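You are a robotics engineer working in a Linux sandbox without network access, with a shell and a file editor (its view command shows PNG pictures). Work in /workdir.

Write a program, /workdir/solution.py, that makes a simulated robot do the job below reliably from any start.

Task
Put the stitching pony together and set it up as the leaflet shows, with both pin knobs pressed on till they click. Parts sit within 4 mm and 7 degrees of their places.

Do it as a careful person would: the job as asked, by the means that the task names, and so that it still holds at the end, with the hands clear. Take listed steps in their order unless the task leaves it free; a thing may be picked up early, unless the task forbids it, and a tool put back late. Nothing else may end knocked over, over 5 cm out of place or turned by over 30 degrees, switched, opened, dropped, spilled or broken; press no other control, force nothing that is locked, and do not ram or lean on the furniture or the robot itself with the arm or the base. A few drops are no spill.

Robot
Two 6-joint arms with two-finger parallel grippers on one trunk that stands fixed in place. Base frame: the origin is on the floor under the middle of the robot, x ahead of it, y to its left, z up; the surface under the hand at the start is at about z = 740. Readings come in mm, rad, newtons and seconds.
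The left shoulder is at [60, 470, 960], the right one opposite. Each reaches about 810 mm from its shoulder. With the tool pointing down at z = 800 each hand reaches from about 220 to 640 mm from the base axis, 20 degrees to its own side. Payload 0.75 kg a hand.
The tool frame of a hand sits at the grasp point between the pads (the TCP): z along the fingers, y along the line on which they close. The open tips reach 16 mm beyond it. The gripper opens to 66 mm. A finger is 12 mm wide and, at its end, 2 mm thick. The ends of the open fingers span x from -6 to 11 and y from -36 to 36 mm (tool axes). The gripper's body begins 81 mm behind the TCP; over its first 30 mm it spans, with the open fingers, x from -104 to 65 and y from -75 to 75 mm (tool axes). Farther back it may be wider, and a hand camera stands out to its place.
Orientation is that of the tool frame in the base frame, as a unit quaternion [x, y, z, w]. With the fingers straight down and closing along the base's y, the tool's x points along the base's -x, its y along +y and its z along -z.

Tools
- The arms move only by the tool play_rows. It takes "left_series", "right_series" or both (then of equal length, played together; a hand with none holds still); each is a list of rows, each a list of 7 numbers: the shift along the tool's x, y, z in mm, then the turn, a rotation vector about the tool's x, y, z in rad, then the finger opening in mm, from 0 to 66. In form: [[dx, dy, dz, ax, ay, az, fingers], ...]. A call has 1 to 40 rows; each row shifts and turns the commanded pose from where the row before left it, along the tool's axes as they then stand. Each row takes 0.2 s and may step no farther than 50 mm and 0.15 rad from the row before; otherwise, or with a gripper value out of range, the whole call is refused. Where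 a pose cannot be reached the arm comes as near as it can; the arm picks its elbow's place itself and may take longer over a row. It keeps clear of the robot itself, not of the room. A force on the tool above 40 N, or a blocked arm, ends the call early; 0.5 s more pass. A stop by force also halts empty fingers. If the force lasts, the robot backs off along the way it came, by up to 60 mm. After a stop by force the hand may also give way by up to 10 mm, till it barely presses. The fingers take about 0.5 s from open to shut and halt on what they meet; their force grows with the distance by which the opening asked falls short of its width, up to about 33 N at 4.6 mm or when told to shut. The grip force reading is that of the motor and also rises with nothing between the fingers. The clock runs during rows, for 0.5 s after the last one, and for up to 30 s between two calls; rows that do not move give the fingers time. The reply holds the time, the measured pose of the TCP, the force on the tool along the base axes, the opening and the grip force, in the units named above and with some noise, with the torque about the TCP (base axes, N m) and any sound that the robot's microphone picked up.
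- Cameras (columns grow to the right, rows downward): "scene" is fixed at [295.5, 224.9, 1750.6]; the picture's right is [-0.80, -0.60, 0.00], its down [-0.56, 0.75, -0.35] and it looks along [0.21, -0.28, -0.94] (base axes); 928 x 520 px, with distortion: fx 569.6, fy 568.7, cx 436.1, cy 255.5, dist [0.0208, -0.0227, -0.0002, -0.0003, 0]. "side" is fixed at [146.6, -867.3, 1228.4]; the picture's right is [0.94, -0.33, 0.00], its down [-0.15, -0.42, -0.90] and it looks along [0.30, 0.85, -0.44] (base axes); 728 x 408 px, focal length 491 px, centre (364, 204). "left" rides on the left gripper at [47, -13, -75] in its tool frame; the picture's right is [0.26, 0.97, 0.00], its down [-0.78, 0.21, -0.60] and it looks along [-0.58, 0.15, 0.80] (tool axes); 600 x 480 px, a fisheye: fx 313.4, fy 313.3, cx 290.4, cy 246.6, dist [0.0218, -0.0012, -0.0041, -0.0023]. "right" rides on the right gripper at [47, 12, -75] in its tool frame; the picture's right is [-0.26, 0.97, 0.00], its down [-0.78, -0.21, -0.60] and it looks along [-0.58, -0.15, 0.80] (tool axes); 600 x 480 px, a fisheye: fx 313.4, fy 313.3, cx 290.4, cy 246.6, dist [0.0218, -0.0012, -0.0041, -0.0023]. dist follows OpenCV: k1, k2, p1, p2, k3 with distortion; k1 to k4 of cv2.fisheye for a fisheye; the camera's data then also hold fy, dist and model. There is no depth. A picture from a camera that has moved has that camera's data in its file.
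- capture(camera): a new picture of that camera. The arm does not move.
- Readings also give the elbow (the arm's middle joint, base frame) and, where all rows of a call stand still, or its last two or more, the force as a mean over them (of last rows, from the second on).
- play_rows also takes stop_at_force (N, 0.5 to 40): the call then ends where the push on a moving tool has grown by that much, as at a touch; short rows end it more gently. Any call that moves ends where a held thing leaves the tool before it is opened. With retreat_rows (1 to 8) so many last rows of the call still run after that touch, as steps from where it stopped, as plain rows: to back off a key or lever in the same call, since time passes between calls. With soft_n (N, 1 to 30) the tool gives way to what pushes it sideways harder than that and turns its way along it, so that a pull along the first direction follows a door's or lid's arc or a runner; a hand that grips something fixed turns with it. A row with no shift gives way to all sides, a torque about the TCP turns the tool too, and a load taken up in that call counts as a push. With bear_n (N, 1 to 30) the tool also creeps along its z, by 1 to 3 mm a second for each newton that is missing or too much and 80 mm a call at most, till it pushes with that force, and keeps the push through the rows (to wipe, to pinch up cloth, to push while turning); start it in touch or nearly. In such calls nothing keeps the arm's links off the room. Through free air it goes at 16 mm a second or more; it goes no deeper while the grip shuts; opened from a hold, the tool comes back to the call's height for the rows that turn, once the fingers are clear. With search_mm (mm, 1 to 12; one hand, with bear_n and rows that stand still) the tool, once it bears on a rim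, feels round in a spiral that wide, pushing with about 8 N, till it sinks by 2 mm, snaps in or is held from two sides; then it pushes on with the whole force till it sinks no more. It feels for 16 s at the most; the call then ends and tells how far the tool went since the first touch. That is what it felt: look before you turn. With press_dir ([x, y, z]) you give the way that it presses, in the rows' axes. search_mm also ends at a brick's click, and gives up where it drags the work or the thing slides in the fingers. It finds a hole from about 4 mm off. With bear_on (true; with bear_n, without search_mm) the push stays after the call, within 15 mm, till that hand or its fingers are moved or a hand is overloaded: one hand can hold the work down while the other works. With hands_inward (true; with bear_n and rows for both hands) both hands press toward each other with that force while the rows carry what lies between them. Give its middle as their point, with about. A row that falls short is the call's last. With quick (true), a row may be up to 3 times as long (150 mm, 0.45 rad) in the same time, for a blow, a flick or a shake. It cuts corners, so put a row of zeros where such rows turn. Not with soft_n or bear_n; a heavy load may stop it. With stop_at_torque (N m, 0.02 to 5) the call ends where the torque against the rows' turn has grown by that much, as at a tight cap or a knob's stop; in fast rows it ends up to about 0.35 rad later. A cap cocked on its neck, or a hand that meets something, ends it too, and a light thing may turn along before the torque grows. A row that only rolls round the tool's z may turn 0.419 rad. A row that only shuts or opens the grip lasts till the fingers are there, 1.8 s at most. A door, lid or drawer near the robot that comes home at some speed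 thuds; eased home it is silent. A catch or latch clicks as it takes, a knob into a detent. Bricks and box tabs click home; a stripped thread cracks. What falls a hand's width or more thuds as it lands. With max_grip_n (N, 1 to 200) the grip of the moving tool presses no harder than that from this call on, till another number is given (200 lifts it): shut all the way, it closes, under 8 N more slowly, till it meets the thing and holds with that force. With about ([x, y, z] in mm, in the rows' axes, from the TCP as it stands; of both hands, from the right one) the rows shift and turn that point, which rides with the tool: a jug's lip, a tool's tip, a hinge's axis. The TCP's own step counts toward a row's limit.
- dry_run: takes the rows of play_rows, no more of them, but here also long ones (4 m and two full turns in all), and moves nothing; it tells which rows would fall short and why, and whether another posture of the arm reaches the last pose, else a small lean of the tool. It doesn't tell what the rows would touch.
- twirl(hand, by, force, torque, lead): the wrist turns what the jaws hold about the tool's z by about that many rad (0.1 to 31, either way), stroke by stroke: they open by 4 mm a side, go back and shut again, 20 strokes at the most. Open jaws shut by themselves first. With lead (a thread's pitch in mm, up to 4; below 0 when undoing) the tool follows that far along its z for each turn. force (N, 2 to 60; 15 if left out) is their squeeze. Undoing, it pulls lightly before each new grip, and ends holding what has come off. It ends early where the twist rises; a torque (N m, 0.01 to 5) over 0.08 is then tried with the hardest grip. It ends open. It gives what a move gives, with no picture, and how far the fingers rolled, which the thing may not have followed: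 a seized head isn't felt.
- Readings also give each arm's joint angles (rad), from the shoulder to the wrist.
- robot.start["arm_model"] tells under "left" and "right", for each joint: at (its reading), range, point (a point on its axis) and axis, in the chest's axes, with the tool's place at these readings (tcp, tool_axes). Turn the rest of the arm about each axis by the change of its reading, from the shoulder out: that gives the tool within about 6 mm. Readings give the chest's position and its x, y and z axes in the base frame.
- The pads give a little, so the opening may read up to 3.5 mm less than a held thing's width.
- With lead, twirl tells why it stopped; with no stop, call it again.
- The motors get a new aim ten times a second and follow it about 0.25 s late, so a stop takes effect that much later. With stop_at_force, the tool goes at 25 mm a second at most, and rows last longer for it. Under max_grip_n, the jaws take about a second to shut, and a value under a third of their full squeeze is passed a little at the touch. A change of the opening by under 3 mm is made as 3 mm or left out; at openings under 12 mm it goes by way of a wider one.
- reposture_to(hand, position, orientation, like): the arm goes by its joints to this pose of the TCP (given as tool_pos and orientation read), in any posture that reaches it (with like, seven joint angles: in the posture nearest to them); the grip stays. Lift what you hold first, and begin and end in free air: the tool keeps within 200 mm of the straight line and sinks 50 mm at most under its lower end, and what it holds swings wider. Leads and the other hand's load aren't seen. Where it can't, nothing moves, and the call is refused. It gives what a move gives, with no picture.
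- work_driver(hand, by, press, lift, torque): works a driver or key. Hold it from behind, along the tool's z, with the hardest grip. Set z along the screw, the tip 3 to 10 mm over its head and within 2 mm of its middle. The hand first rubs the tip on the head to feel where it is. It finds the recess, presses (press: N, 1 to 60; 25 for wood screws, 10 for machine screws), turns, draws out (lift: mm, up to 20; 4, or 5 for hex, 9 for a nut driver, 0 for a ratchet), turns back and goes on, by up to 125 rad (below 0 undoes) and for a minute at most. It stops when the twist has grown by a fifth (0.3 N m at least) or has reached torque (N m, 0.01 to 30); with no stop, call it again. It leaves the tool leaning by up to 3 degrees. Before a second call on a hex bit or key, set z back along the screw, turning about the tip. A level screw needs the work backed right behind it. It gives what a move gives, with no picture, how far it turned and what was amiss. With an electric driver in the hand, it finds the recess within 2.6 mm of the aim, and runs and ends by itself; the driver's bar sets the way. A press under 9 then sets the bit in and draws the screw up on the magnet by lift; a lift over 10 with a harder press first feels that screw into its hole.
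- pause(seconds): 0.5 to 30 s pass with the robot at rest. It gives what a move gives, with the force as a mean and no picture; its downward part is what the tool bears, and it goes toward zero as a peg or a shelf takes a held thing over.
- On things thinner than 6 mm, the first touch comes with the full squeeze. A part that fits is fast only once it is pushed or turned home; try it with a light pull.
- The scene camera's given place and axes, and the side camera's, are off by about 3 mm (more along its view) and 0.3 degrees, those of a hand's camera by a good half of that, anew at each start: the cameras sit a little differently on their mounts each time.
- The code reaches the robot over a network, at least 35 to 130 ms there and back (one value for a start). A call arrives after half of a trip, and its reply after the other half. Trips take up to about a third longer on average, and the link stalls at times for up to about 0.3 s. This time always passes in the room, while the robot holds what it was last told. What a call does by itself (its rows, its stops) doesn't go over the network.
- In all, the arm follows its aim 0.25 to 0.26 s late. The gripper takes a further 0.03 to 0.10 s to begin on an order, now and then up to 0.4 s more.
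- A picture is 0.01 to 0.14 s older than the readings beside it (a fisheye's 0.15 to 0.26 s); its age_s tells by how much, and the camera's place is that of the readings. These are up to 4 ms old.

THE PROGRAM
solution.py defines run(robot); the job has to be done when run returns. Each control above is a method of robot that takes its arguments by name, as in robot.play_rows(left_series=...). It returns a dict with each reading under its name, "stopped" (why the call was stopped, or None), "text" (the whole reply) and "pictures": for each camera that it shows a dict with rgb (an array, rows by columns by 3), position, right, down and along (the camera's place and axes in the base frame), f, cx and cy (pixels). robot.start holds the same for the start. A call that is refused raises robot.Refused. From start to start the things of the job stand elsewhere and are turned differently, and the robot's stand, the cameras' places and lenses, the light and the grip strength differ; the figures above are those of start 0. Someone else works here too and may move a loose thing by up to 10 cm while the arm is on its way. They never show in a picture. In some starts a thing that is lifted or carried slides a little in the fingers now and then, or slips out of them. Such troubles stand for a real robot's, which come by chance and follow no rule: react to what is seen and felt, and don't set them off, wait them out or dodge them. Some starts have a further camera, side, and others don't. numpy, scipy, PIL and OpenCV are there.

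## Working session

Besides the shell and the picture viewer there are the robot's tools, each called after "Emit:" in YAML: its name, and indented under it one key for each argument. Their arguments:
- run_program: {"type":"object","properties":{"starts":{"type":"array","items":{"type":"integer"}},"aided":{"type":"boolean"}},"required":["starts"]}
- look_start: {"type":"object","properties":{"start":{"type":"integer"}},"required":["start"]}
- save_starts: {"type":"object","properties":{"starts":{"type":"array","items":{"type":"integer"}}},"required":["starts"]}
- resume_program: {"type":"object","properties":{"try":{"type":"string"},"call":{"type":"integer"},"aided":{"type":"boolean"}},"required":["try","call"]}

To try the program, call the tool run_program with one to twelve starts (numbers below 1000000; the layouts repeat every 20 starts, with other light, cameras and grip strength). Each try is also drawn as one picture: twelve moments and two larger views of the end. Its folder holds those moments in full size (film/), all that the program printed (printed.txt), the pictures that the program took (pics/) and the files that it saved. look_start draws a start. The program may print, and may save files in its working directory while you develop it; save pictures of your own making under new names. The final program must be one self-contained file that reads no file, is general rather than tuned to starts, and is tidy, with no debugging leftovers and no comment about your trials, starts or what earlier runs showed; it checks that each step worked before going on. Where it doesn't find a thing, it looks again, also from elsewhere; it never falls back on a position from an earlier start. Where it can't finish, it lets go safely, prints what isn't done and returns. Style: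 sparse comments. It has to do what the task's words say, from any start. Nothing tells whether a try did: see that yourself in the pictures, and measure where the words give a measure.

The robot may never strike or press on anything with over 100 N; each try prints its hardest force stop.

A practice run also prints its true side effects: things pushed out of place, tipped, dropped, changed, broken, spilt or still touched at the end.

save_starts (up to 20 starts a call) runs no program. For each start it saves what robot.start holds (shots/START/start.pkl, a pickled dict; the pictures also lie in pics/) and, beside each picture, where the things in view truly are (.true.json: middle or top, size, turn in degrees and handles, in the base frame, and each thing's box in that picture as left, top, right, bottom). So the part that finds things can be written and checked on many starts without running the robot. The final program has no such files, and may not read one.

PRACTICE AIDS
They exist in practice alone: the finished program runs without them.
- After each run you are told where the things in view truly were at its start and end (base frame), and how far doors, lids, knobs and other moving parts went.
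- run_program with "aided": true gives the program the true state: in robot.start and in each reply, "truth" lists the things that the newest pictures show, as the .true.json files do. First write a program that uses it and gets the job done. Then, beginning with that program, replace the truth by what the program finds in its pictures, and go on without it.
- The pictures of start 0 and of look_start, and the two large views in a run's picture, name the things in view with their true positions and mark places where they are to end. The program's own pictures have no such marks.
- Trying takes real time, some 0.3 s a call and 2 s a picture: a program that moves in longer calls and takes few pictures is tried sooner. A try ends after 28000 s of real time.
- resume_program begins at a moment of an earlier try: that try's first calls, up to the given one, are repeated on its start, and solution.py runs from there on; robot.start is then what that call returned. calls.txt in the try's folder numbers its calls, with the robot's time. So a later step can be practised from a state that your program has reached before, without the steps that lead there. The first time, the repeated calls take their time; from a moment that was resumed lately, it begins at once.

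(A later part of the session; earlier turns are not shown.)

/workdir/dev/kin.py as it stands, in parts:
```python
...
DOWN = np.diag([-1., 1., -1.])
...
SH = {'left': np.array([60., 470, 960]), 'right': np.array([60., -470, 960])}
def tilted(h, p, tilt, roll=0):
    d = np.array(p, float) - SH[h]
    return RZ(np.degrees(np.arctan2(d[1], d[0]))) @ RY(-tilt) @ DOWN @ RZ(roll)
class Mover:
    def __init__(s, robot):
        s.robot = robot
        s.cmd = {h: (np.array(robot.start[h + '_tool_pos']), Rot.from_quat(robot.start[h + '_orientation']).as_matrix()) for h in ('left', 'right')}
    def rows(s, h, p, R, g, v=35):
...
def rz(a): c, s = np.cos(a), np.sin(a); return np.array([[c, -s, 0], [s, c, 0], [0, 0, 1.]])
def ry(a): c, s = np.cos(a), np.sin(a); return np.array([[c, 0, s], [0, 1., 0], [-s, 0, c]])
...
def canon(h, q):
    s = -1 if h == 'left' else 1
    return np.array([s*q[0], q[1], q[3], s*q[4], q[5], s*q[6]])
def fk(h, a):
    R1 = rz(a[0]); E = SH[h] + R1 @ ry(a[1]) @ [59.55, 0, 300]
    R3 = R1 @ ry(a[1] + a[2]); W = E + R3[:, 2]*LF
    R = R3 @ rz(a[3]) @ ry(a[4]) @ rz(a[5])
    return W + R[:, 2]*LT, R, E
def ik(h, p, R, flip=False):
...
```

```bash
cd /workdir; python3 - <<'E'
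import sys,pickle; sys.path.insert(0,'/workdir/dev')
from kin import *
np.set_printoptions(suppress=True,precision=0,linewidth=200,formatter={'float':lambda x:'%4.0f'%x})
L=pickle.load(open('runs/006_start8/log.pkl','rb'))
h='right';a0=L[0][1]
for tag,a,rs in L:
    print(tag,'%3.0f'%((a-a0).sum()*1000),*[(canon(h,r['right_joint angles'])-a0)*1000 for r in rs],rs[-1]['right_tool_pos'])
E
```

```text
start   0 [  -3   -3    1    0   15    4] [  -3   -3    1    0    9   -0] [  -3   -3    1   -2    9   -0] [520.1, -132.6, 900.4]
('pz', 0)   4 [   0   -2    1   -3    8    4] [   0   -2   -1   -5    6    4] [   0   -2   -1   -5    6    4] [519.6, -130.7, 900.2]
('pz', 0)   8 [   4    0   -1   -7    8    7] [   4    0   -1   -7    8    7] [   4    0   -2   -7    8    7] [518.3, -129.0, 899.9]
('pz', 0)  12 [  11    0   -2  -10    8   11] [  11    0   -2  -10    8   11] [  11    0   -2  -10    8   11] [516.3, -126.1, 899.8]
('pz', 0)  16 [  11    0   -2   -2    8   -0] [  11    0   -4   -2    8   -0] [  11    2   -2   -2    8   -0] [516.0, -125.1, 899.6]
('pz', 0)  20 [  17    2   -2   -3    8    5] [  17    2   -2   -7    4    5] [  17    2   -2   -7    4    5] [514.2, -122.5, 899.8]
('pz', 0)  24 [  23    2   -2  -12    4   11] [  23    2   -2  -12    4   11] [  23    2   -2  -12    4   11] [512.8, -120.6, 899.5]
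('pz', 0)  20 [  23    2   -2  -12    4    7] [  23    2   -2  -12    4    7] [  23    2   -2  -12    4    7] [512.8, -120.6, 899.2]
('pz', 0)  16 [  17    2   -2  -10    2    4] [  17    2   -2   -9    2    4] [  17    2   -1   -9    1    4] [514.7, -122.4, 898.9]
('pz', 0)  12 [  12    2   -1   -5    1   -0] [  12    2   -1   -5    1   -0] [  12    2   -1   -5    1   -0] [516.0, -124.8, 898.8]
('pz', 0)   8 [   9    2   -1   -3    1   -3] [   9    2   -1   -3    1   -3] [   9    2   -1   -2    1   -3] [517.3, -125.9, 898.8]
('pz', 0)   4 [   2    2   -1    2    1   -7] [   2    2   -1    2    1   -7] [   2    4   -1    2    1   -7] [518.8, -128.5, 898.5]
('pz', 0)   0 [   0    4   -1   -3    4    2] [   0    4   -1   -3    4    2] [   0    4   -1   -3    4    2] [519.8, -130.5, 898.2]
('pz', 4)   4 [   0    4   -1   -3    4    2] [   0    4   -1   -5    4    2] [   0    4   -1   -5    4    2] [519.7, -130.7, 898.0]
('pz', 4)   8 [   0    4   -1   -5    6    2] [   0    4   -1   -5    6    2] [   0    4   -1   -5    6    2] [519.7, -130.8, 897.7]
('pz', 4)  12 [   0    4   -1   -3   18   -0] [   0    4   -1   -3   18   -0] [   0    4   -2   -3   18   -0] [517.9, -132.0, 896.9]
('pz', 4)  16 [   0    4   -2   -3   18   -0] [   0    4   -1   -2   18   -0] [   0    4   -1   -2   18   -0] [517.8, -132.2, 896.7]
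('pz', 4)  20 [   0    4   -1   -3   20   -0] [   0    4   -1   -3   20   -0] [   0    4   -1   -3   20   -0] [517.7, -132.5, 896.5]
('pz', 4)  24 [   0    4   -1   -3   20   -0] [   0    4   -1   -3   20   -0] [   0    4   -1   -3   20   -0] [517.5, -132.8, 895.8]
('pz', 4)  20 [   0    4   -1   -3   20   -0] [  -2    4    1   -3   20   -0] [  -2    4    1   -3   20   -0] [517.4, -133.0, 895.7]
('pz', 4)  16 [  -2    4   -1   -3   21   -0] [  -2    4   -1   -3   21   -0] [  -2    4   -1   -3   21   -0] [517.4, -133.0, 895.8]
('pz', 4)  12 [  -2    4   -1   -3   18   -0] [  -2    4   -1   -3   18   -0] [  -2    4   -1   -3   18   -0] [518.1, -132.6, 896.2]
('pz', 4)   8 [  -2    4   -1   -3   18   -0] [  -2    4   -1   -3   18   -0] [  -2    4   -2   -3   18   -0] [518.3, -132.3, 896.8]
('pz', 4)   4 [  -2    4   -2   -3   16   -0] [  -2    4   -2   -3   16   -0] [  -2    4   -2   -3   16   -0] [518.9, -131.9, 897.0]
('pz', 4)   0 [  -2    4   -2   -3   16   -0] [  -2    4   -4   -3   15   -0] [  -2    4   -4   -3   15   -0] [519.3, -131.7, 897.3]
('n3', 0)   4 [   2    4   -4   -7   15    5] [518.8, -131.0, 897.4]
('n3', 0)   8 [   2    4   -4   -7   11    2] [518.8, -129.9, 897.8]
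('n3', 0)  12 [   7    4   -4   -7   11    5] [517.0, -127.5, 897.8]
('n3', 0)  16 [  11    4   -2   -7    2    4] [516.7, -125.5, 898.3]
('n3', 0)  20 [  16    4   -2   -7    2    7] [514.7, -123.0, 898.2]
('n3', 0)  24 [  21    4   -2   -7    9    5] [512.5, -121.6, 897.6]
('n3', 0)  20 [  21    4   -2   -7    9    4] [512.6, -121.6, 897.7]
('n3', 0)  16 [  16    4   -2   -2    4   -3] [514.5, -122.6, 898.2]
('n3', 0)  12 [  11    5   -2    3    4  -10] [516.0, -124.8, 898.1]
('n3', 0)   8 [   7    5   -2    3    4  -10] [517.5, -126.5, 898.0]
('n3', 0)   4 [   2    5   -4    0    4   -5] [519.1, -128.8, 897.8]
('n3', 0)   0 [  -2    5   -4    2    4   -7] [520.2, -130.1, 898.1]
('n3', 4)   4 [  -2    5   -2    2    4   -7] [520.1, -130.2, 898.0]
('n3', 4)   8 [  -2    5   -2    0    4   -7] [519.9, -130.4, 897.8]
('n3', 4)  12 [  -2    5   -2    3   16  -10] [518.4, -131.7, 896.4]
('n3', 4)  16 [  -2    5   -2   -5   20    5] [518.3, -132.8, 896.2]
('n3', 4)  20 [  -2    5   -2   -5   20    5] [518.3, -132.9, 896.1]
('n3', 4)  24 [  -2    5   -2   -7   20    5] [518.3, -133.1, 896.0]
('n3', 4)  20 [  -2    5   -1   -7   20    5] [518.2, -133.2, 895.8]
('n3', 4)  16 [  -2    5   -1   -7   18    7] [518.5, -133.0, 896.0]
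('n3', 4)  12 [  -2    5   -1   -7   18    7] [518.5, -132.9, 896.0]
('n3', 4)   8 [  -2    5   -2   -7   16    7] [519.0, -133.0, 896.2]
('n3', 4)   4 [  -2    5   -2   -7   16    7] [519.1, -132.8, 896.4]
('n3', 4)   0 [  -2    5   -2   -7   15    7] [519.3, -132.7, 896.5]
```

```bash
cd /workdir; cat >> dev/kin.py <<'E'
def jac(h, a):
    R1 = rz(a[0]); S = SH[h]; E = S + R1 @ ry(a[1]) @ [59.55, 0, 300]
    R3 = R1 @ ry(a[1] + a[2]); W = E + R3[:, 2]*LF
    R4 = R3 @ rz(a[3]); R = R4 @ ry(a[4]) @ rz(a[5]); P = W + R[:, 2]*LT
    ax = np.array([[0, 0, 1.], R1[:, 1], R1[:, 1], R3[:, 2], R4[:, 1], R[:, 2]])
    return np.vstack([np.cross(ax, P - np.array([S, S, E, W, W, W])).T, ax.T])
E
python3 - <<'E'
import sys,pickle; sys.path.insert(0,'/workdir/dev')
from kin import *
np.set_printoptions(suppress=True,precision=2,linewidth=200)
L=pickle.load(open('runs/005_start8/log.pkl','rb'))
h='right'
for pi in (0,1):
    X=[];Y=[]
    for tag,a,r in L:
        if tag[0]!=pi: continue
        q=canon(h,r['right_joint angles']); J=jac(h,q); J[:3]/=1000
        Y.append(J.T@np.r_[r['right_contact_force'],r['right_wrist_torque']]); X.append(q-a)
    X=np.array(X);Y=np.array(Y)
    for j in range(6):
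        c=np.polyfit(X[:,j],Y[:,j],1); print(pi,j,c,np.std(Y[:,j]-np.polyval(c,X[:,j])).round(3),np.std(Y[:,j]).round(3), np.percentile(X[:,j],[5,95])*1000, np.percentile(Y[:,j],[5,95]))
E
```

```text
0 0 [-6.47  0.  ] 0.294 0.294 [-1.51  2.49] [-0.49  0.49]
0 1 [56.86 -0.39] 0.511 0.672 [-1.41 28.59] [-1.    1.25]
0 2 [144.54   1.04] 0.791 0.919 [-9.39  1.56] [-1.16  1.83]
0 3 [-1.44 -0.  ] 0.075 0.076 [-12.     0.95] [-0.1   0.13]
0 4 [55.4  -0.06] 0.445 0.505 [-1.15 10.85] [-0.57  1.08]
0 5 [ 0.88 -0.  ] 0.044 0.044 [-7.02 12.88] [-0.07  0.06]
1 0 [-10.58   0.03] 0.17 0.171 [-1.92  3.08] [-0.24  0.3 ]
1 1 [26.84 -0.22] 0.336 0.376 [-1.61 16.69] [-0.65  0.53]
1 2 [159.56   0.1 ] 0.691 0.957 [-8.58  7.42] [-1.78  1.58]
1 3 [16.62  0.03] 0.076 0.084 [-3.3  2. ] [-0.11  0.13]
1 4 [119.06   0.65] 0.437 0.562 [-11.7   -2.55] [-1.1   0.81]
1 5 [3.95 0.  ] 0.027 0.03 [-9.07  3.93] [-0.04  0.05]
```

```bash
cd /workdir; cat > solution.py <<'E'
import sys, time, pickle
sys.path.insert(0, '/workdir/dev')
from kin import *
np.set_printoptions(suppress=True,precision=1,linewidth=200)
def run(robot):
    M = Mover(robot); log = []
    h = 'right'
    def rec(tag, r):
        p = np.array(r[h+'_tool_pos']); R = Rot.from_quat(r[h+'_orientation']).as_matrix()
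        a = ik(h, *M.cmd[h]); q = canon(h, r[h+'_joint angles'])
        log.append((tag, a, {k: v for k, v in r.items() if k != 'pictures'}))
        ex = [l for l in r['text'].split('\n') if not l.startswith(('left', 'right_', 'chest', 't:', 'right joints'))]
        print(tag, 't', r['t'], 'cmd', M.cmd[h][0], 'p', p, 'dR', Rot.from_matrix(R @ M.cmd[h][1].T).as_rotvec(degrees=True), 'F', r[h+'_contact_force'], 'dq', ((q-a)*1000).round(), r['stopped'], ex)
    def go(p, R, tag, n=0, v=35, **kw):
        rows = M.rows(h, p, R, 0, v) + [[0,0,0,0,0,0,0]]*n
        r = robot.play_rows(right_series=rows, **kw); M.cmd[h] = (np.array(p, float), R); rec(tag, r); return r
    M.go('left', [300, 470, 1050], DOWN)
    for tilt in (10, 42):
        p = np.array([485, -85, 830.]); R = tilted(h, p, tilt, 0)
        go(p + [0,0,50], R, 'above')
        for z in (800, 785, 775, 765, 755, 745, 730, 715, 700, 730, 760, 790, 830):
            go([485, -85, z], R, ('press', tilt), n=2)
    go([485, -85, 740], R, 'stopforce', v=10, stop_at_force=6)
    rec('pause', robot.pause(seconds=0.5))
    M.cmd[h] = (np.array([485, -85, 770.]), R)
    go([485, -85, 840], R, 'up70')
    go([485, -85, 820], R, 'down20')
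    rec('repost', robot.reposture_to(hand=h, position=[485, -85, 820], orientation=list(Rot.from_matrix(R).as_quat())))
    go([485, -85, 840], R, 'up')
    go([485, -85, 785], R, 'down')
    d = [float(x) for x in R.T @ [0, 0, -1]]
    go([485, -85, 785], R, 'bear', n=20, bear_n=15, press_dir=d)
    rec('pause', robot.pause(seconds=0.5))
    go([485, -85, 785], R, 'still', n=2)
    go([485, -85, 855], R, 'up70')
    go([485, -85, 835], R, 'down20')
    go([485, -85, 785], R, 'down')
    go([485, -85, 785], R, 'search', n=5, bear_n=12, press_dir=d, search_mm=5)
    go([485, -85, 855], R, 'up70')
    go([485, -85, 835], R, 'down20')
    pickle.dump(log, open('log.pkl', 'wb'))
E
```

```text
(no output)
```

Emit:
run_program:
  starts: [8]

```text
start 8: the program ran to its end; ended at 76 s after 45 calls; force stops 1, the hardest at 41 N; side effects: none; picture: runs/007_start8/film.png
truly, at the start (base frame, mm): stitching pony base middle [485.0, 5.0, 761.0], turned -90.0 degrees; spacer block middle [317.0, 230.0, 781.0], turned -42.0 degrees; pony jaw middle [609.0, 139.0, 758.0], turned 92.0 degrees; leather jaw cover middle [392.0, 14.0, 751.0], turned -1.0 degrees; pony jaw middle [510.0, 330.0, 758.0], turned -90.0 degrees; leather jaw cover middle [681.0, -269.0, 751.0], turned -110.0 degrees; draw bar middle [297.0, -153.0, 747.0], turned -112.0 degrees; leather washer middle [387.0, -60.0, 757.0], turned 21.0 degrees; wedge middle [634.0, -93.0, 768.0], turned -40.0 degrees; reel pin middle [303.0, 133.0, 785.0], turned -87.0 degrees; thread reel middle [526.0, -251.0, 764.0], turned -174.0 degrees; reel pin middle [306.0, 87.0, 785.0], turned -87.0 degrees; thread reel middle [403.0, -283.0, 764.0], turned -154.0 degrees; needle case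 middle [584.0, -8.0, 771.0], turned 163.0 degrees; beeswax block middle [529.0, -327.0, 752.0], turned -172.0 degrees; pin knob middle [607.0, -165.0, 749.0], turned 135.0 degrees
truly, at the end (base frame, mm): stitching pony base middle [485.0, 5.0, 761.0], turned -90.0 degrees; spacer block middle [317.0, 230.0, 781.0], turned -42.0 degrees; pony jaw middle [609.0, 139.0, 758.0], turned 92.0 degrees; leather jaw cover middle [392.0, 14.0, 751.0], turned -1.0 degrees; pony jaw middle [510.0, 330.0, 758.0], turned -90.0 degrees; leather jaw cover middle [681.0, -269.0, 751.0], turned -110.0 degrees; draw bar middle [297.0, -153.0, 747.0], turned -112.0 degrees; leather washer middle [387.0, -60.0, 757.0], turned 21.0 degrees; wedge middle [634.0, -93.0, 768.0], turned -40.0 degrees; reel pin middle [303.0, 133.0, 785.0], turned -87.0 degrees; thread reel middle [526.0, -251.0, 764.0], turned -174.0 degrees; reel pin middle [306.0, 87.0, 785.0], turned -87.0 degrees; thread reel middle [403.0, -283.0, 764.0], turned -154.0 degrees; needle case middle [584.0, -8.0, 771.0], turned 163.0 degrees; beeswax block middle [529.0, -327.0, 752.0], turned -172.0 degrees; pin knob middle [607.0, -165.0, 749.0], turned 135.0 degrees
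cmd [485. -85. 820.] p [496.7 -77.4 862.9] dR [ 3.  -3.7  0. ] F [1.3, -0.3, 2.3] dq [ -5. -62. -16.  21.  -4. -28.] None ['stops so far: 1, the hardest at 41 N']
repost t 46.2 cmd [485. -85. 820.] p [485.8 -86.9 817.5] dR [-0.   0.2 -0.5] F [-0.3, 0.3, 1.5] dq [ -3.   4.   2. -21.  -1.  26.] None ['stops so far: 1, the hardest at 41 N']
up t 47.0 cmd [485. -85. 840.] p [481.7 -90.3 818.9] dR [-1.5  1.5 -0.3] F [2.7, 3.0, -4.2] dq [ -3.  36.   6. -23.  -3.  23.] None ['stops so far: 1, the hardest at 41 N']
down t 48.0 cmd [485. -85. 785.] p [481.8 -86.8 779.6] dR [-0.5  0.8 -0.1] F [-0.6, -0.9, 2.5] dq [  2.   5.   5. -59.   7.  63.] None ['stops so far: 1, the hardest at 41 N']
bear t 52.8 cmd [485. -85. 785.] p [487.  -81.6 777.9] dR [ 0.9 -0.8 -0. ] F [-6.2, -4.6, 16.0] dq [  2.  26.  -7. -16. -38.  17.] None ['stops so far: 1, the hardest at 41 N']
pause t 53.9 cmd [485. -85. 785.] p [487.1 -81.5 777.8] dR [ 0.9 -0.8  0.1] F [-4.4, -2.9, 15.8] dq [  2.  26.  -7. -10. -40.  12.] None ['stops so far: 1, the hardest at 41 N']
still t 55.0 cmd [485. -85. 785.] p [487.2 -81.5 777.8] dR [ 1.  -0.9  0. ] F [-4.7, -3.4, 15.8] dq [  2.  26.  -7. -10. -40.  12.] None ['stops so far: 1, the hardest at 41 N']
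up70 t 56.0 cmd [485. -85. 855.] p [482.4 -88.8 819.3] dR [-1.1  1.2 -0.4] F [5.4, 2.7, -3.1] dq [ -1.  68.  10. -17. -47.  23.] None ['stops so far: 1, the hardest at 41 N']
down20 t 56.8 cmd [485. -85. 835.] p [484.4 -87.  814.7] dR [-0.3  0.5 -0.3] F [2.1, 0.9, 2.6] dq [ -1.  40.   4. -24. -32.  26.] None ['stops so far: 1, the hardest at 41 N']
down t 57.8 cmd [485. -85. 785.] p [486.3 -83.  777.9] dR [ 0.6 -0.8  0.1] F [-6.7, -6.5, 18.1] dq [  1.  21.  -2. -33. -36.  31.] None ['stops so far: 1, the hardest at 41 N']
search t 74.5 cmd [485. -85. 785.] p [487.1 -80.  778.7] dR [ 0.5 -0.4  0. ] F [3.2, 3.7, 6.6] dq [   4.   26.  -20.  307.  -19. -304.] None ["right hand out of reach, approached as far as the arm can: row 6 (row 6: the arm can't take that pose from this posture; short by 0.0 mm and 0.0 rad)", 'the right tool went since the first touch: [1.8, 0.7, 0.0]', 'stops so far: 1, the hardest at 41 N']
up70 t 75.5 cmd [485. -85. 855.] p [482.1 -91.  823.3] dR [-1.4  1.8 -0.2] F [1.9, 1.2, -4.7] dq [ -6.  56.  12.  31. -26. -31.] None ['stops so far: 1, the hardest at 41 N']
down20 t 76.2 cmd [485. -85. 835.] p [484.9 -89.  819.5] dR [-0.6  0.7 -0.1] F [-0.7, -0.5, 2.1] dq [ -6.  28.   2.  35. -13. -38.] None ['stops so far: 1, the hardest at 41 N']
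```

```bash
cd /workdir; cut -c1-420 runs/007_start8/printed.txt | head -28
```

```text
left [ 300.  470. 1050.] err [ 1.4  0.2 -1.9] [-0.7  0.1  0. ] F [5.1, -0.3, 1.9] None q [-0.01, -0.386, 0.0, 2.0, 0.012, 1.531, -0.012]
above t 5.6 cmd [485. -85. 880.] p [484.1 -87.8 880.6] dR [-0.5  0.2 -0.3] F [-6.3, -5.8, 0.4] dq [-1. -5.  4. -3. 10.  3.] None []
('press', 10) t 7.1 cmd [485. -85. 800.] p [488.2 -84.  805.4] dR [ 0.1 -0.4 -0.2] F [0.5, 1.3, 2.1] dq [ -1.  -1. -15.  -3.   9.  -0.] None []
('press', 10) t 8.3 cmd [485. -85. 785.] p [488.4 -83.9 790.5] dR [ 0.1 -0.4 -0. ] F [0.8, 1.1, 2.1] dq [ -1.  -0. -17.  -5.  12.  -0.] None []
('press', 10) t 9.5 cmd [485. -85. 775.] p [488.7 -83.7 780.6] dR [ 0.2 -0.5 -0. ] F [1.0, -0.1, 2.4] dq [ -1.  -3. -18.  -5.  11.   0.] None []
('press', 10) t 10.6 cmd [485. -85. 765.] p [491.  -81.7 780.3] dR [ 0.7 -1.3 -0. ] F [-1.5, -2.2, 13.1] dq [ -1. -19. -19.  -5.  13.  -0.] None []
('press', 10) t 11.8 cmd [485. -85. 755.] p [493.4 -79.5 780.3] dR [ 1.3 -1.9 -0. ] F [-8.0, -7.0, 21.6] dq [ -1. -35. -19.  -5.  14.   0.] None []
('press', 10) t 13.0 cmd [485. -85. 745.] p [496.5 -76.6 780.3] dR [ 1.9 -2.5 -0.1] F [-11.8, -10.9, 27.9] dq [ -1. -50. -22.  -5.  18.   0.] None []
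('press', 10) t 14.0 cmd [485. -85. 730.] p [502.7 -74.6 780.5] dR [ 2.9 -3.7 -0.3] F [7.1, 5.4, 1.7] dq [ -6. -75. -24.  -5.  18.   0.] stopped in row 3 (right hand): the force on the tool passed its limit at 41 N (the readings are from after the stop); the commanded pose is now the measured one ['stops so far: 1, the hardest at 41 N', 'stopped in row 3 (right hand): the force on the tool passed its limit at 41 N (t
('press', 10) t 15.1 cmd [485. -85. 715.] p [505.5 -72.  780.3] dR [ 3.6 -4.4 -0.2] F [-7.2, -7.2, 11.5] dq [  -5. -105.  -16.   -5.   22.    0.] None ['stops so far: 1, the hardest at 41 N']
('press', 10) t 16.3 cmd [485. -85. 700.] p [511.  -66.9 780.3] dR [ 4.6 -5.5 -0.1] F [-9.0, -9.0, 21.2] dq [  -5. -124.  -26.   -5.   27.   -2.] None ['stops so far: 1, the hardest at 41 N']
('press', 10) t 17.5 cmd [485. -85. 730.] p [504.2 -72.7 780.4] dR [ 3.3 -4.1 -0.1] F [7.0, 7.1, 0.7] dq [ -5. -73. -27.  -5.   9.  -2.] None ['stops so far: 1, the hardest at 41 N']
('press', 10) t 18.6 cmd [485. -85. 760.] p [498.1 -78.  799.7] dR [ 2.4 -3.  -0.3] F [8.6, 7.6, -3.0] dq [ -5. -59. -20.  -5.  13.  -0.] None ['stops so far: 1, the hardest at 41 N']
('press', 10) t 19.8 cmd [485. -85. 790.] p [495.3 -80.5 827.5] dR [ 2.  -2.8 -0.2] F [4.5, 4.0, -3.5] dq [ -5. -59. -14.  -5.  15.  -0.] None ['stops so far: 1, the hardest at 41 N']
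('press', 10) t 21.2 cmd [485. -85. 830.] p [492.6 -83.2 865.2] dR [ 1.8 -2.5 -0.2] F [0.7, 0.0, -4.3] dq [ -5. -55. -13.  -5.  15.  -0.] None ['stops so far: 1, the hardest at 41 N']
above t 22.7 cmd [485. -85. 880.] p [491.1 -82.2 922.3] dR [ 2.2 -2.6 -0.3] F [5.7, 5.3, -2.0] dq [ -3. -65. -22. -16.  29.  16.] None ['stops so far: 1, the hardest at 41 N']
('press', 42) t 24.3 cmd [485. -85. 800.] p [496.5 -75.9 858.6] dR [ 3.2 -3.9  0.1] F [-0.1, 0.4, 2.5] dq [ -1. -97. -17. -23.  28.  19.] None ['stops so far: 1, the hardest at 41 N']
('press', 42) t 25.5 cmd [485. -85. 785.] p [496.9 -74.9 843.6] dR [ 3.2 -3.8  0.1] F [0.7, 0.9, 2.2] dq [   1. -100.  -13.  -31.   25.   28.] None ['stops so far: 1, the hardest at 41 N']
('press', 42) t 26.6 cmd [485. -85. 775.] p [496.3 -74.9 831.4] dR [ 2.9 -3.6  0.1] F [-1.3, -0.5, 1.8] dq [    1.   -98.    -9. -3191.     7.  3187.] None ['stops so far: 1, the hardest at 41 N']
('press', 42) t 27.8 cmd [485. -85. 765.] p [496.3 -75.4 820.2] dR [ 2.9 -3.6  0.2] F [-1.9, -1.8, 2.0] dq [   -1.   -98.    -5. -3189.   -36. -3104.] None ['stops so far: 1, the hardest at 41 N']
('press', 42) t 29.0 cmd [485. -85. 755.] p [496.8 -76.8 808.7] dR [ 2.9 -3.4  0. ] F [-3.6, -3.5, 2.5] dq [   -3.   -97.    -0. -3145.   -75. -3144.] None ['stops so far: 1, the hardest at 41 N']
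('press', 42) t 30.1 cmd [485. -85. 745.] p [498.1 -76.9 799.6] dR [ 2.8 -3.4 -0.1] F [-3.5, -3.2, 3.3] dq [   -5.  -100.     0. -3123.  -113. -3166.] None ['stops so far: 1, the hardest at 41 N']
('press', 42) t 31.3 cmd [485. -85. 730.] p [499.2 -76.4 784. ] dR [ 2.7 -3.4 -0.2] F [-4.4, -3.2, 3.0] dq [   -5.   -99.     1. -3118.  -167.  3112.] None ['stops so far: 1, the hardest at 41 N']
('press', 42) t 32.5 cmd [485. -85. 715.] p [503.8 -72.5 777.2] dR [ 3.5 -4.3 -0.3] F [-3.6, -2.6, 7.4] dq [   -5.  -108.    -6. -3116.  -221.  3114.] None ['stops so far: 1, the hardest at 41 N']
('press', 42) t 33.6 cmd [485. -85. 700.] p [511.3 -65.7 777. ] dR [ 4.9 -5.6 -0.3] F [-3.0, -1.7, 14.3] dq [   -5.  -124.   -17. -3128.  -278.  3125.] None ['stops so far: 1, the hardest at 41 N']
('press', 42) t 34.8 cmd [485. -85. 730.] p [501.5 -74.4 777.5] dR [ 2.8 -3.5 -0.3] F [4.3, 4.2, -2.6] dq [   -5.   -77.   -14. -3116.  -177.  3112.] None ['stops so far: 1, the hardest at 41 N']
('press', 42) t 36.0 cmd [485. -85. 760.] p [497.7 -75.5 804.2] dR [ 2.4 -3.1  0.1] F [5.1, 4.6, -3.6] dq [   -1.   -70.   -16. -3105.   -60. -3184.] None ['stops so far: 1, the hardest at 41 N']
('press', 42) t 37.1 cmd [485. -85. 790.] p [496.2 -77.5 833.4] dR [ 2.5 -2.9 -0.2] F [5.2, 4.0, -3.8] dq [ -3. -70. -15.  24.  18. -28.] None ['stops so far: 1, the hardest at 41 N']
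```

```bash
cd /workdir
cat >> dev/kin.py <<'E'
LO = np.array([-3.05, -1.81, 0.22, -3.0, -1.8, -3.0]); HI = np.array([3.05, 1.2, 3.1, 3.0, 2.15, 3.0])
CAMP = {'left': np.array([47., -13, -75]), 'right': np.array([47., 12, -75])}
class JM:
    def __init__(s, robot):
        s.robot = robot; s.cmd = {}; s.a = {}; s.log = []; s.g = {'left': 66, 'right': 66}; s.last = robot.start
        for h in ('left', 'right'):
            s.a[h] = canon(h, robot.start['arm_model'][h]['at']); s.cmd[h] = fk(h, s.a[h])[:2]
    def goq(s, h, a, g=None, still=1, **kw):
        if g is not None: s.g[h] = g
        a0 = s.a[h]
        for n in range(1, 200):
            P = [s.cmd[h]] + [fk(h, a0 + (a - a0)*(i + 1)/n)[:2] for i in range(n)]
            rows = [[*(R0.T @ (p1 - p0)), *Rot.from_matrix(R0.T @ R1).as_rotvec(), s.g[h]] for (p0, R0), (p1, R1) in zip(P, P[1:])]
            A = np.array(rows)
            if np.linalg.norm(A[:, :3], axis=1).max() < 45 and np.linalg.norm(A[:, 3:6], axis=1).max() < .145 and np.abs(a - a0).max()/n < .2: break
        rows = [[float(x) for x in r] for r in rows] + [[0, 0, 0, 0, 0, 0, s.g[h]]]*still
        for i in range(0, len(rows), 40):
            r = s.robot.play_rows(**{h + '_series': rows[i:i + 40]}, **kw)
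        s.a[h] = a.copy(); s.cmd[h] = P[-1]; s.last = r
        e = canon(h, r[h + '_joint angles']) - a
        if np.abs(e).max() > .08 or r['stopped']: print('!!', h, e.round(2), r['stopped'])
        return r
    def go(s, h, p, R, **kw): return s.goq(h, ik(h, np.array(p, float), R), **kw)
    def cap(s, c, tag=None):
        r = s.robot.capture(camera=c)
        s.log.append(dict(cam=c, tag=tag, pic=r['pictures'][c], read={k: v for k, v in s.last.items() if k != 'pictures'}, cmd={h: a.copy() for h, a in s.a.items()}))
def reach(h, p, R):
    a = ik(h, np.array(p, float), R)
    return a if np.linalg.norm(fk(h, a)[0] - p) < .5 and (a > LO).all() and (a < HI).all() and a[4] > .25 else None
E
cat > solution.py <<'E'
import sys, time, pickle, json, os
sys.path.insert(0, '/workdir/dev')
from kin import *
def run(robot):
    M = JM(robot); rng = np.random.default_rng(0)
    S = int(os.getcwd().split('start')[-1]) % 20
    T = json.load(open(f'/workdir/shots/{S}/pics/000_scene.true.json'))['things']
    M.go('left', [250, 560, 1080], DOWN); M.go('right', [250, -560, 1080], DOWN)
    M.cap('scene'); M.cap('side')
    C = np.array([t['centre'] for t in T]); top = np.array([t['foot_top_z'][1] for t in T]); rad = np.array([max(t['size'][:2] if t['tilt'] < 20 else t['size'])/2 for t in T])
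    def safe(p, R):
        pts = np.array([[x, y, z] for x, y, z in [(0, 36, 16), (0, -36, 16), (0, 50, -30), (0, -50, -30)] + [(x, y, -81) for x in (-104, -20, 65) for y in (-75, 0, 75)]]) @ R.T + p
        d = np.linalg.norm(pts[:, None, :2] - C[None, :, :2], axis=2) - rad
        return not ((d < 45) & (pts[:, None, 2] < top + 35)).any() and pts[:, 2].min() > 795 and (pts[:, 0] < 660 + (pts[:, 2] - 740)*.55).all()
    for h in ('left', 'right'):
        M.go(h, SH[h] + [300, -200 if h == 'left' else 200, 60], DOWN)
        want = [(t['name'], np.array(t['centre'])) for t in T]
        b = want[0][1]; want += [('bend', b + [0, 110, 0]), ('bend', b - [0, 110, 0])]
        for name, c in sorted(want, key=lambda w: -abs(w[1][1])):
            if (c[1] > 0) != (h == 'left') and 'base' not in name: continue
            got = []
            for k in range(4000):
                R = tilted(h, c, rng.uniform(0, 40), rng.uniform(-130, 130))
                d = rng.uniform(130, 150 + k/40)
                ax = np.array([-0.45, 0.12 if h == 'left' else -0.12, 0.88]); ax /= np.linalg.norm(ax)
                p = c - R @ (CAMP[h] + d*ax)
                a = reach(h, p, R)
                if a is None or not safe(p, R) or any((R @ ax) @ v > .85 for v, _, _, _ in got): continue
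                got.append((R @ ax, p, R, a))
                if len(got) == (3 if name in ('pony jaw', 'spacer block', 'wedge', 'draw bar', 'leather washer', 'bend') else 2): break
            for _, p, R, a in got:
                up = a.copy(); up[1] -= .3
                M.goq(h, up, still=0); M.goq(h, a, still=2); M.cap(h, name); M.goq(h, up, still=0)
        M.go(h, SH[h] + [190, 90 if h == 'left' else -90, 120], DOWN)
    pickle.dump(M.log, open('log.pkl', 'wb'))
E
```

```text
(no output)
```

Emit:
run_program:
  starts: [2,0,12]

```text
start 2: the program ran to its end; ended at 357 s after 192 calls; force stops 0; side effects: none; picture: runs/008_start2/film.png
truly, at the start (base frame, mm): stitching pony base middle [542.0, 8.0, 761.0], turned -89.0 degrees; spacer block middle [549.0, 401.0, 755.0], turned -166.0 degrees; pony jaw middle [361.0, 327.0, 754.0], turned 113.0 degrees; leather jaw cover middle [582.0, -357.0, 751.0], turned -42.0 degrees; pony jaw middle [690.0, 343.0, 754.0], turned -1.0 degrees; leather jaw cover middle [662.0, -198.0, 751.0], turned 93.0 degrees; draw bar middle [362.0, -133.0, 747.0], turned -94.0 degrees; leather washer middle [312.0, 55.0, 757.0], turned 134.0 degrees; wedge middle [350.0, -10.0, 768.0], turned -4.0 degrees; reel pin middle [380.0, 212.0, 785.0], turned -90.0 degrees; thread reel middle [442.0, -204.0, 764.0], turned 96.0 degrees; reel pin middle [380.0, 166.0, 785.0], turned -90.0 degrees; thread reel middle [568.0, -231.0, 764.0], turned -111.0 degrees; needle case middle [292.0, -132.0, 771.0], turned -150.0 degrees; beeswax block middle [311.0, -55.0, 752.0], turned -86.0 degrees; pin knob middle [443.0, 53.0, 749.0], turned 149.0 degrees
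truly, at the end (base frame, mm): stitching pony base middle [542.0, 8.0, 761.0], turned -89.0 degrees; spacer block middle [549.0, 401.0, 755.0], turned -166.0 degrees; pony jaw middle [361.0, 327.0, 754.0], turned 113.0 degrees; leather jaw cover middle [582.0, -357.0, 751.0], turned -42.0 degrees; pony jaw middle [690.0, 343.0, 754.0], turned -1.0 degrees; leather jaw cover middle [662.0, -198.0, 751.0], turned 93.0 degrees; draw bar middle [362.0, -133.0, 747.0], turned -94.0 degrees; leather washer middle [312.0, 55.0, 757.0], turned 134.0 degrees; wedge middle [350.0, -10.0, 768.0], turned -4.0 degrees; reel pin middle [380.0, 212.0, 785.0], turned -90.0 degrees; thread reel middle [442.0, -204.0, 764.0], turned 96.0 degrees; reel pin middle [380.0, 166.0, 785.0], turned -90.0 degrees; thread reel middle [568.0, -231.0, 764.0], turned -111.0 degrees; needle case middle [292.0, -132.0, 771.0], turned -150.0 degrees; beeswax block middle [311.0, -55.0, 752.0], turned -86.0 degrees; pin knob middle [443.0, 53.0, 749.0], turned 149.0 degrees

start 0: the program ran to its end; ended at 345 s after 192 calls; force stops 0; side effects: none; picture: runs/008_start0/film.png
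truly, at the start (base frame, mm): stitching pony base middle [535.0, -45.0, 761.0], turned -90.0 degrees; spacer block middle [531.0, 134.0, 777.0], turned -90.0 degrees; pony jaw middle [659.0, 63.0, 754.0], turned 113.0 degrees; leather jaw cover middle [645.0, -184.0, 751.0], turned -26.0 degrees; pony jaw middle [428.0, 203.0, 768.0], turned 91.0 degrees; leather jaw cover middle [663.0, -300.0, 751.0], turned -126.0 degrees; draw bar middle [362.0, -249.0, 747.0], turned -92.0 degrees; leather washer middle [600.0, -257.0, 757.0], turned -99.0 degrees; wedge middle [435.0, 63.0, 750.0], turned 66.0 degrees; reel pin middle [358.0, 89.0, 785.0], turned -97.0 degrees; thread reel middle [345.0, -428.0, 764.0], turned 180.0 degrees; reel pin middle [353.0, 44.0, 785.0], turned -97.0 degrees; thread reel middle [553.0, -346.0, 764.0], turned 63.0 degrees; needle case middle [411.0, -133.0, 771.0], turned 128.0 degrees; beeswax block middle [437.0, -196.0, 752.0], turned 84.0 degrees; pin knob middle [300.0, -152.0, 749.0], turned -7.0 degrees
truly, at the end (base frame, mm): stitching pony base middle [535.0, -45.0, 761.0], turned -90.0 degrees; spacer block middle [531.0, 134.0, 777.0], turned -90.0 degrees; pony jaw middle [659.0, 63.0, 754.0], turned 113.0 degrees; leather jaw cover middle [645.0, -184.0, 751.0], turned -26.0 degrees; pony jaw middle [428.0, 203.0, 768.0], turned 91.0 degrees; leather jaw cover middle [663.0, -300.0, 751.0], turned -126.0 degrees; draw bar middle [362.0, -249.0, 747.0], turned -92.0 degrees; leather washer middle [600.0, -257.0, 757.0], turned -99.0 degrees; wedge middle [435.0, 63.0, 750.0], turned 66.0 degrees; reel pin middle [358.0, 89.0, 785.0], turned -97.0 degrees; thread reel middle [345.0, -428.0, 764.0], turned 180.0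 degrees; reel pin middle [353.0, 44.0, 785.0], turned -97.0 degrees; thread reel middle [553.0, -346.0, 764.0], turned 63.0 degrees; needle case middle [411.0, -133.0, 771.0], turned 128.0 degrees; beeswax block middle [427.0, -257.0, 752.0], turned 82.0 degrees; pin knob middle [300.0, -152.0, 749.0], turned -7.0 degrees
!! right [ 0.    0.04 -0.09 -0.    0.04 -0.  ] None

start 12: the program ran to its end; ended at 345 s after 192 calls; force stops 0; side effects: none; picture: runs/008_start12/film.png
truly, at the start (base frame, mm): stitching pony base middle [469.0, -8.0, 761.0], turned -85.0 degrees; spacer block middle [260.0, 315.0, 755.0], turned 10.0 degrees; pony jaw middle [604.0, 255.0, 824.0], turned -27.0 degrees; leather jaw cover middle [674.0, -282.0, 751.0], turned 151.0 degrees; pony jaw middle [619.0, 114.0, 824.0], turned -2.0 degrees; leather jaw cover middle [575.0, 6.0, 751.0], turned -174.0 degrees; draw bar middle [289.0, -156.0, 747.0], turned -83.0 degrees; leather washer middle [381.0, -263.0, 757.0], turned -134.0 degrees; wedge middle [286.0, 39.0, 768.0], turned -70.0 degrees; reel pin middle [356.0, 155.0, 785.0], turned -92.0 degrees; thread reel middle [527.0, -403.0, 764.0], turned 27.0 degrees; reel pin middle [354.0, 109.0, 785.0], turned -92.0 degrees; thread reel middle [604.0, -112.0, 764.0], turned 177.0 degrees; needle case middle [429.0, -210.0, 771.0], turned 122.0 degrees; beeswax block middle [531.0, -211.0, 752.0], turned -7.0 degrees; pin knob middle [262.0, -36.0, 749.0], turned -109.0 degrees
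truly, at the end (base frame, mm): stitching pony base middle [469.0, -8.0, 761.0], turned -85.0 degrees; spacer block middle [260.0, 315.0, 755.0], turned 10.0 degrees; pony jaw middle [604.0, 255.0, 824.0], turned -27.0 degrees; leather jaw cover middle [674.0, -282.0, 751.0], turned 151.0 degrees; pony jaw middle [619.0, 114.0, 824.0], turned -2.0 degrees; leather jaw cover middle [575.0, 6.0, 751.0], turned -174.0 degrees; draw bar middle [289.0, -156.0, 747.0], turned -83.0 degrees; leather washer middle [381.0, -263.0, 757.0], turned -134.0 degrees; wedge middle [286.0, 39.0, 768.0], turned -70.0 degrees; reel pin middle [356.0, 155.0, 785.0], turned -92.0 degrees; thread reel middle [527.0, -403.0, 764.0], turned 27.0 degrees; reel pin middle [354.0, 109.0, 785.0], turned -92.0 degrees; thread reel middle [604.0, -112.0, 764.0], turned 177.0 degrees; needle case middle [429.0, -210.0, 771.0], turned 122.0 degrees; beeswax block middle [531.0, -211.0, 752.0], turned -7.0 degrees; pin knob middle [262.0, -36.0, 749.0], turned -109.0 degrees
!! right [ 0.    0.03 -0.15  0.    0.08  0.01] None
```

```bash
cd /workdir; python3 - <<'E'
import pickle,cv2,numpy as np
for S in (2,0,12):
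    L=pickle.load(open(f'runs/008_start{S}/log.pkl','rb'))
    print(S,[(i,l['tag'][:6] if l['tag'] else l['cam']) for i,l in enumerate(L)])
L=pickle.load(open(f'runs/008_start2/log.pkl','rb'))
idx=[]
seen={}
for i,l in enumerate(L):
    if l['tag'] and seen.get(l['tag'],0)<(2 if l['tag'] in('spacer block','pony jaw','stitching pony base','bend','wedge','draw bar') else 1):
        seen[l['tag']]=seen.get(l['tag'],0)+1; idx.append(i)
ims=[]
for i in idx[:20]:
    im=L[i]['pic']['rgb'][20:380,110:470,::-1].copy(); cv2.putText(im,str(i),(5,25),0,.8,(0,255,255),2); ims.append(im)
while len(ims)<20: ims.append(ims[0]*0)
cv2.imwrite('v/a.png',np.vstack([np.hstack(ims[i:i+5]) for i in range(0,20,5)]))
E
```

```text
2 [(0, 'scene'), (1, 'side'), (2, 'spacer'), (3, 'spacer'), (4, 'spacer'), (5, 'pony j'), (6, 'pony j'), (7, 'pony j'), (8, 'pony j'), (9, 'pony j'), (10, 'pony j'), (11, 'reel p'), (12, 'reel p'), (13, 'reel p'), (14, 'reel p'), (15, 'bend'), (16, 'bend'), (17, 'bend'), (18, 'leathe'), (19, 'leathe'), (20, 'leathe'), (21, 'pin kn'), (22, 'pin kn'), (23, 'stitch'), (24, 'stitch'), (25, 'leathe'), (26, 'leathe'), (27, 'thread'), (28, 'thread'), (29, 'thread'), (30, 'thread'), (31, 'leathe'), (32, 'leathe'), (33, 'draw b'), (34, 'draw b'), (35, 'draw b'), (36, 'needle'), (37, 'needle'), (38, 'bend'), (39, 'bend'), (40, 'bend'), (41, 'beeswa'), (42, 'beeswa'), (43, 'wedge'), (44, 'wedge'), (45, 'wedge'), (46, 'stitch'), (47, 'stitch')]
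0 [(0, 'scene'), (1, 'side'), (2, 'pony j'), (3, 'pony j'), (4, 'pony j'), (5, 'spacer'), (6, 'spacer'), (7, 'spacer'), (8, 'reel p'), (9, 'reel p'), (10, 'bend'), (11, 'bend'), (12, 'bend'), (13, 'pony j'), (14, 'pony j'), (15, 'pony j'), (16, 'wedge'), (17, 'wedge'), (18, 'wedge'), (19, 'stitch'), (20, 'stitch'), (21, 'reel p'), (22, 'reel p'), (23, 'thread'), (24, 'thread'), (25, 'thread'), (26, 'thread'), (27, 'leathe'), (28, 'leathe'), (29, 'leathe'), (30, 'leathe'), (31, 'leathe'), (32, 'draw b'), (33, 'draw b'), (34, 'draw b'), (35, 'beeswa'), (36, 'beeswa'), (37, 'leathe'), (38, 'leathe'), (39, 'bend'), (40, 'bend'), (41, 'bend'), (42, 'pin kn'), (43, 'pin kn'), (44, 'needle'), (45, 'needle'), (46, 'stitch'), (47, 'stitch')]
12 [(0, 'scene'), (1, 'side'), (2, 'spacer'), (3, 'spacer'), (4, 'spacer'), (5, 'pony j'), (6, 'pony j'), (7, 'pony j'), (8, 'reel p'), (9, 'reel p'), (10, 'pony j'), (11, 'pony j'), (12, 'pony j'), (13, 'reel p'), (14, 'reel p'), (15, 'bend'), (16, 'bend'), (17, 'bend'), (18, 'wedge'), (19, 'wedge'), (20, 'wedge'), (21, 'stitch'), (22, 'stitch'), (23, 'leathe'), (24, 'leathe'), (25, 'thread'), (26, 'thread'), (27, 'leathe'), (28, 'leathe'), (29, 'leathe'), (30, 'leathe'), (31, 'leathe'), (32, 'beeswa'), (33, 'beeswa'), (34, 'needle'), (35, 'needle'), (36, 'draw b'), (37, 'draw b'), (38, 'draw b'), (39, 'bend'), (40, 'bend'), (41, 'bend'), (42, 'thread'), (43, 'thread'), (44, 'pin kn'), (45, 'pin kn'), (46, 'stitch'), (47, 'stitch')]
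```

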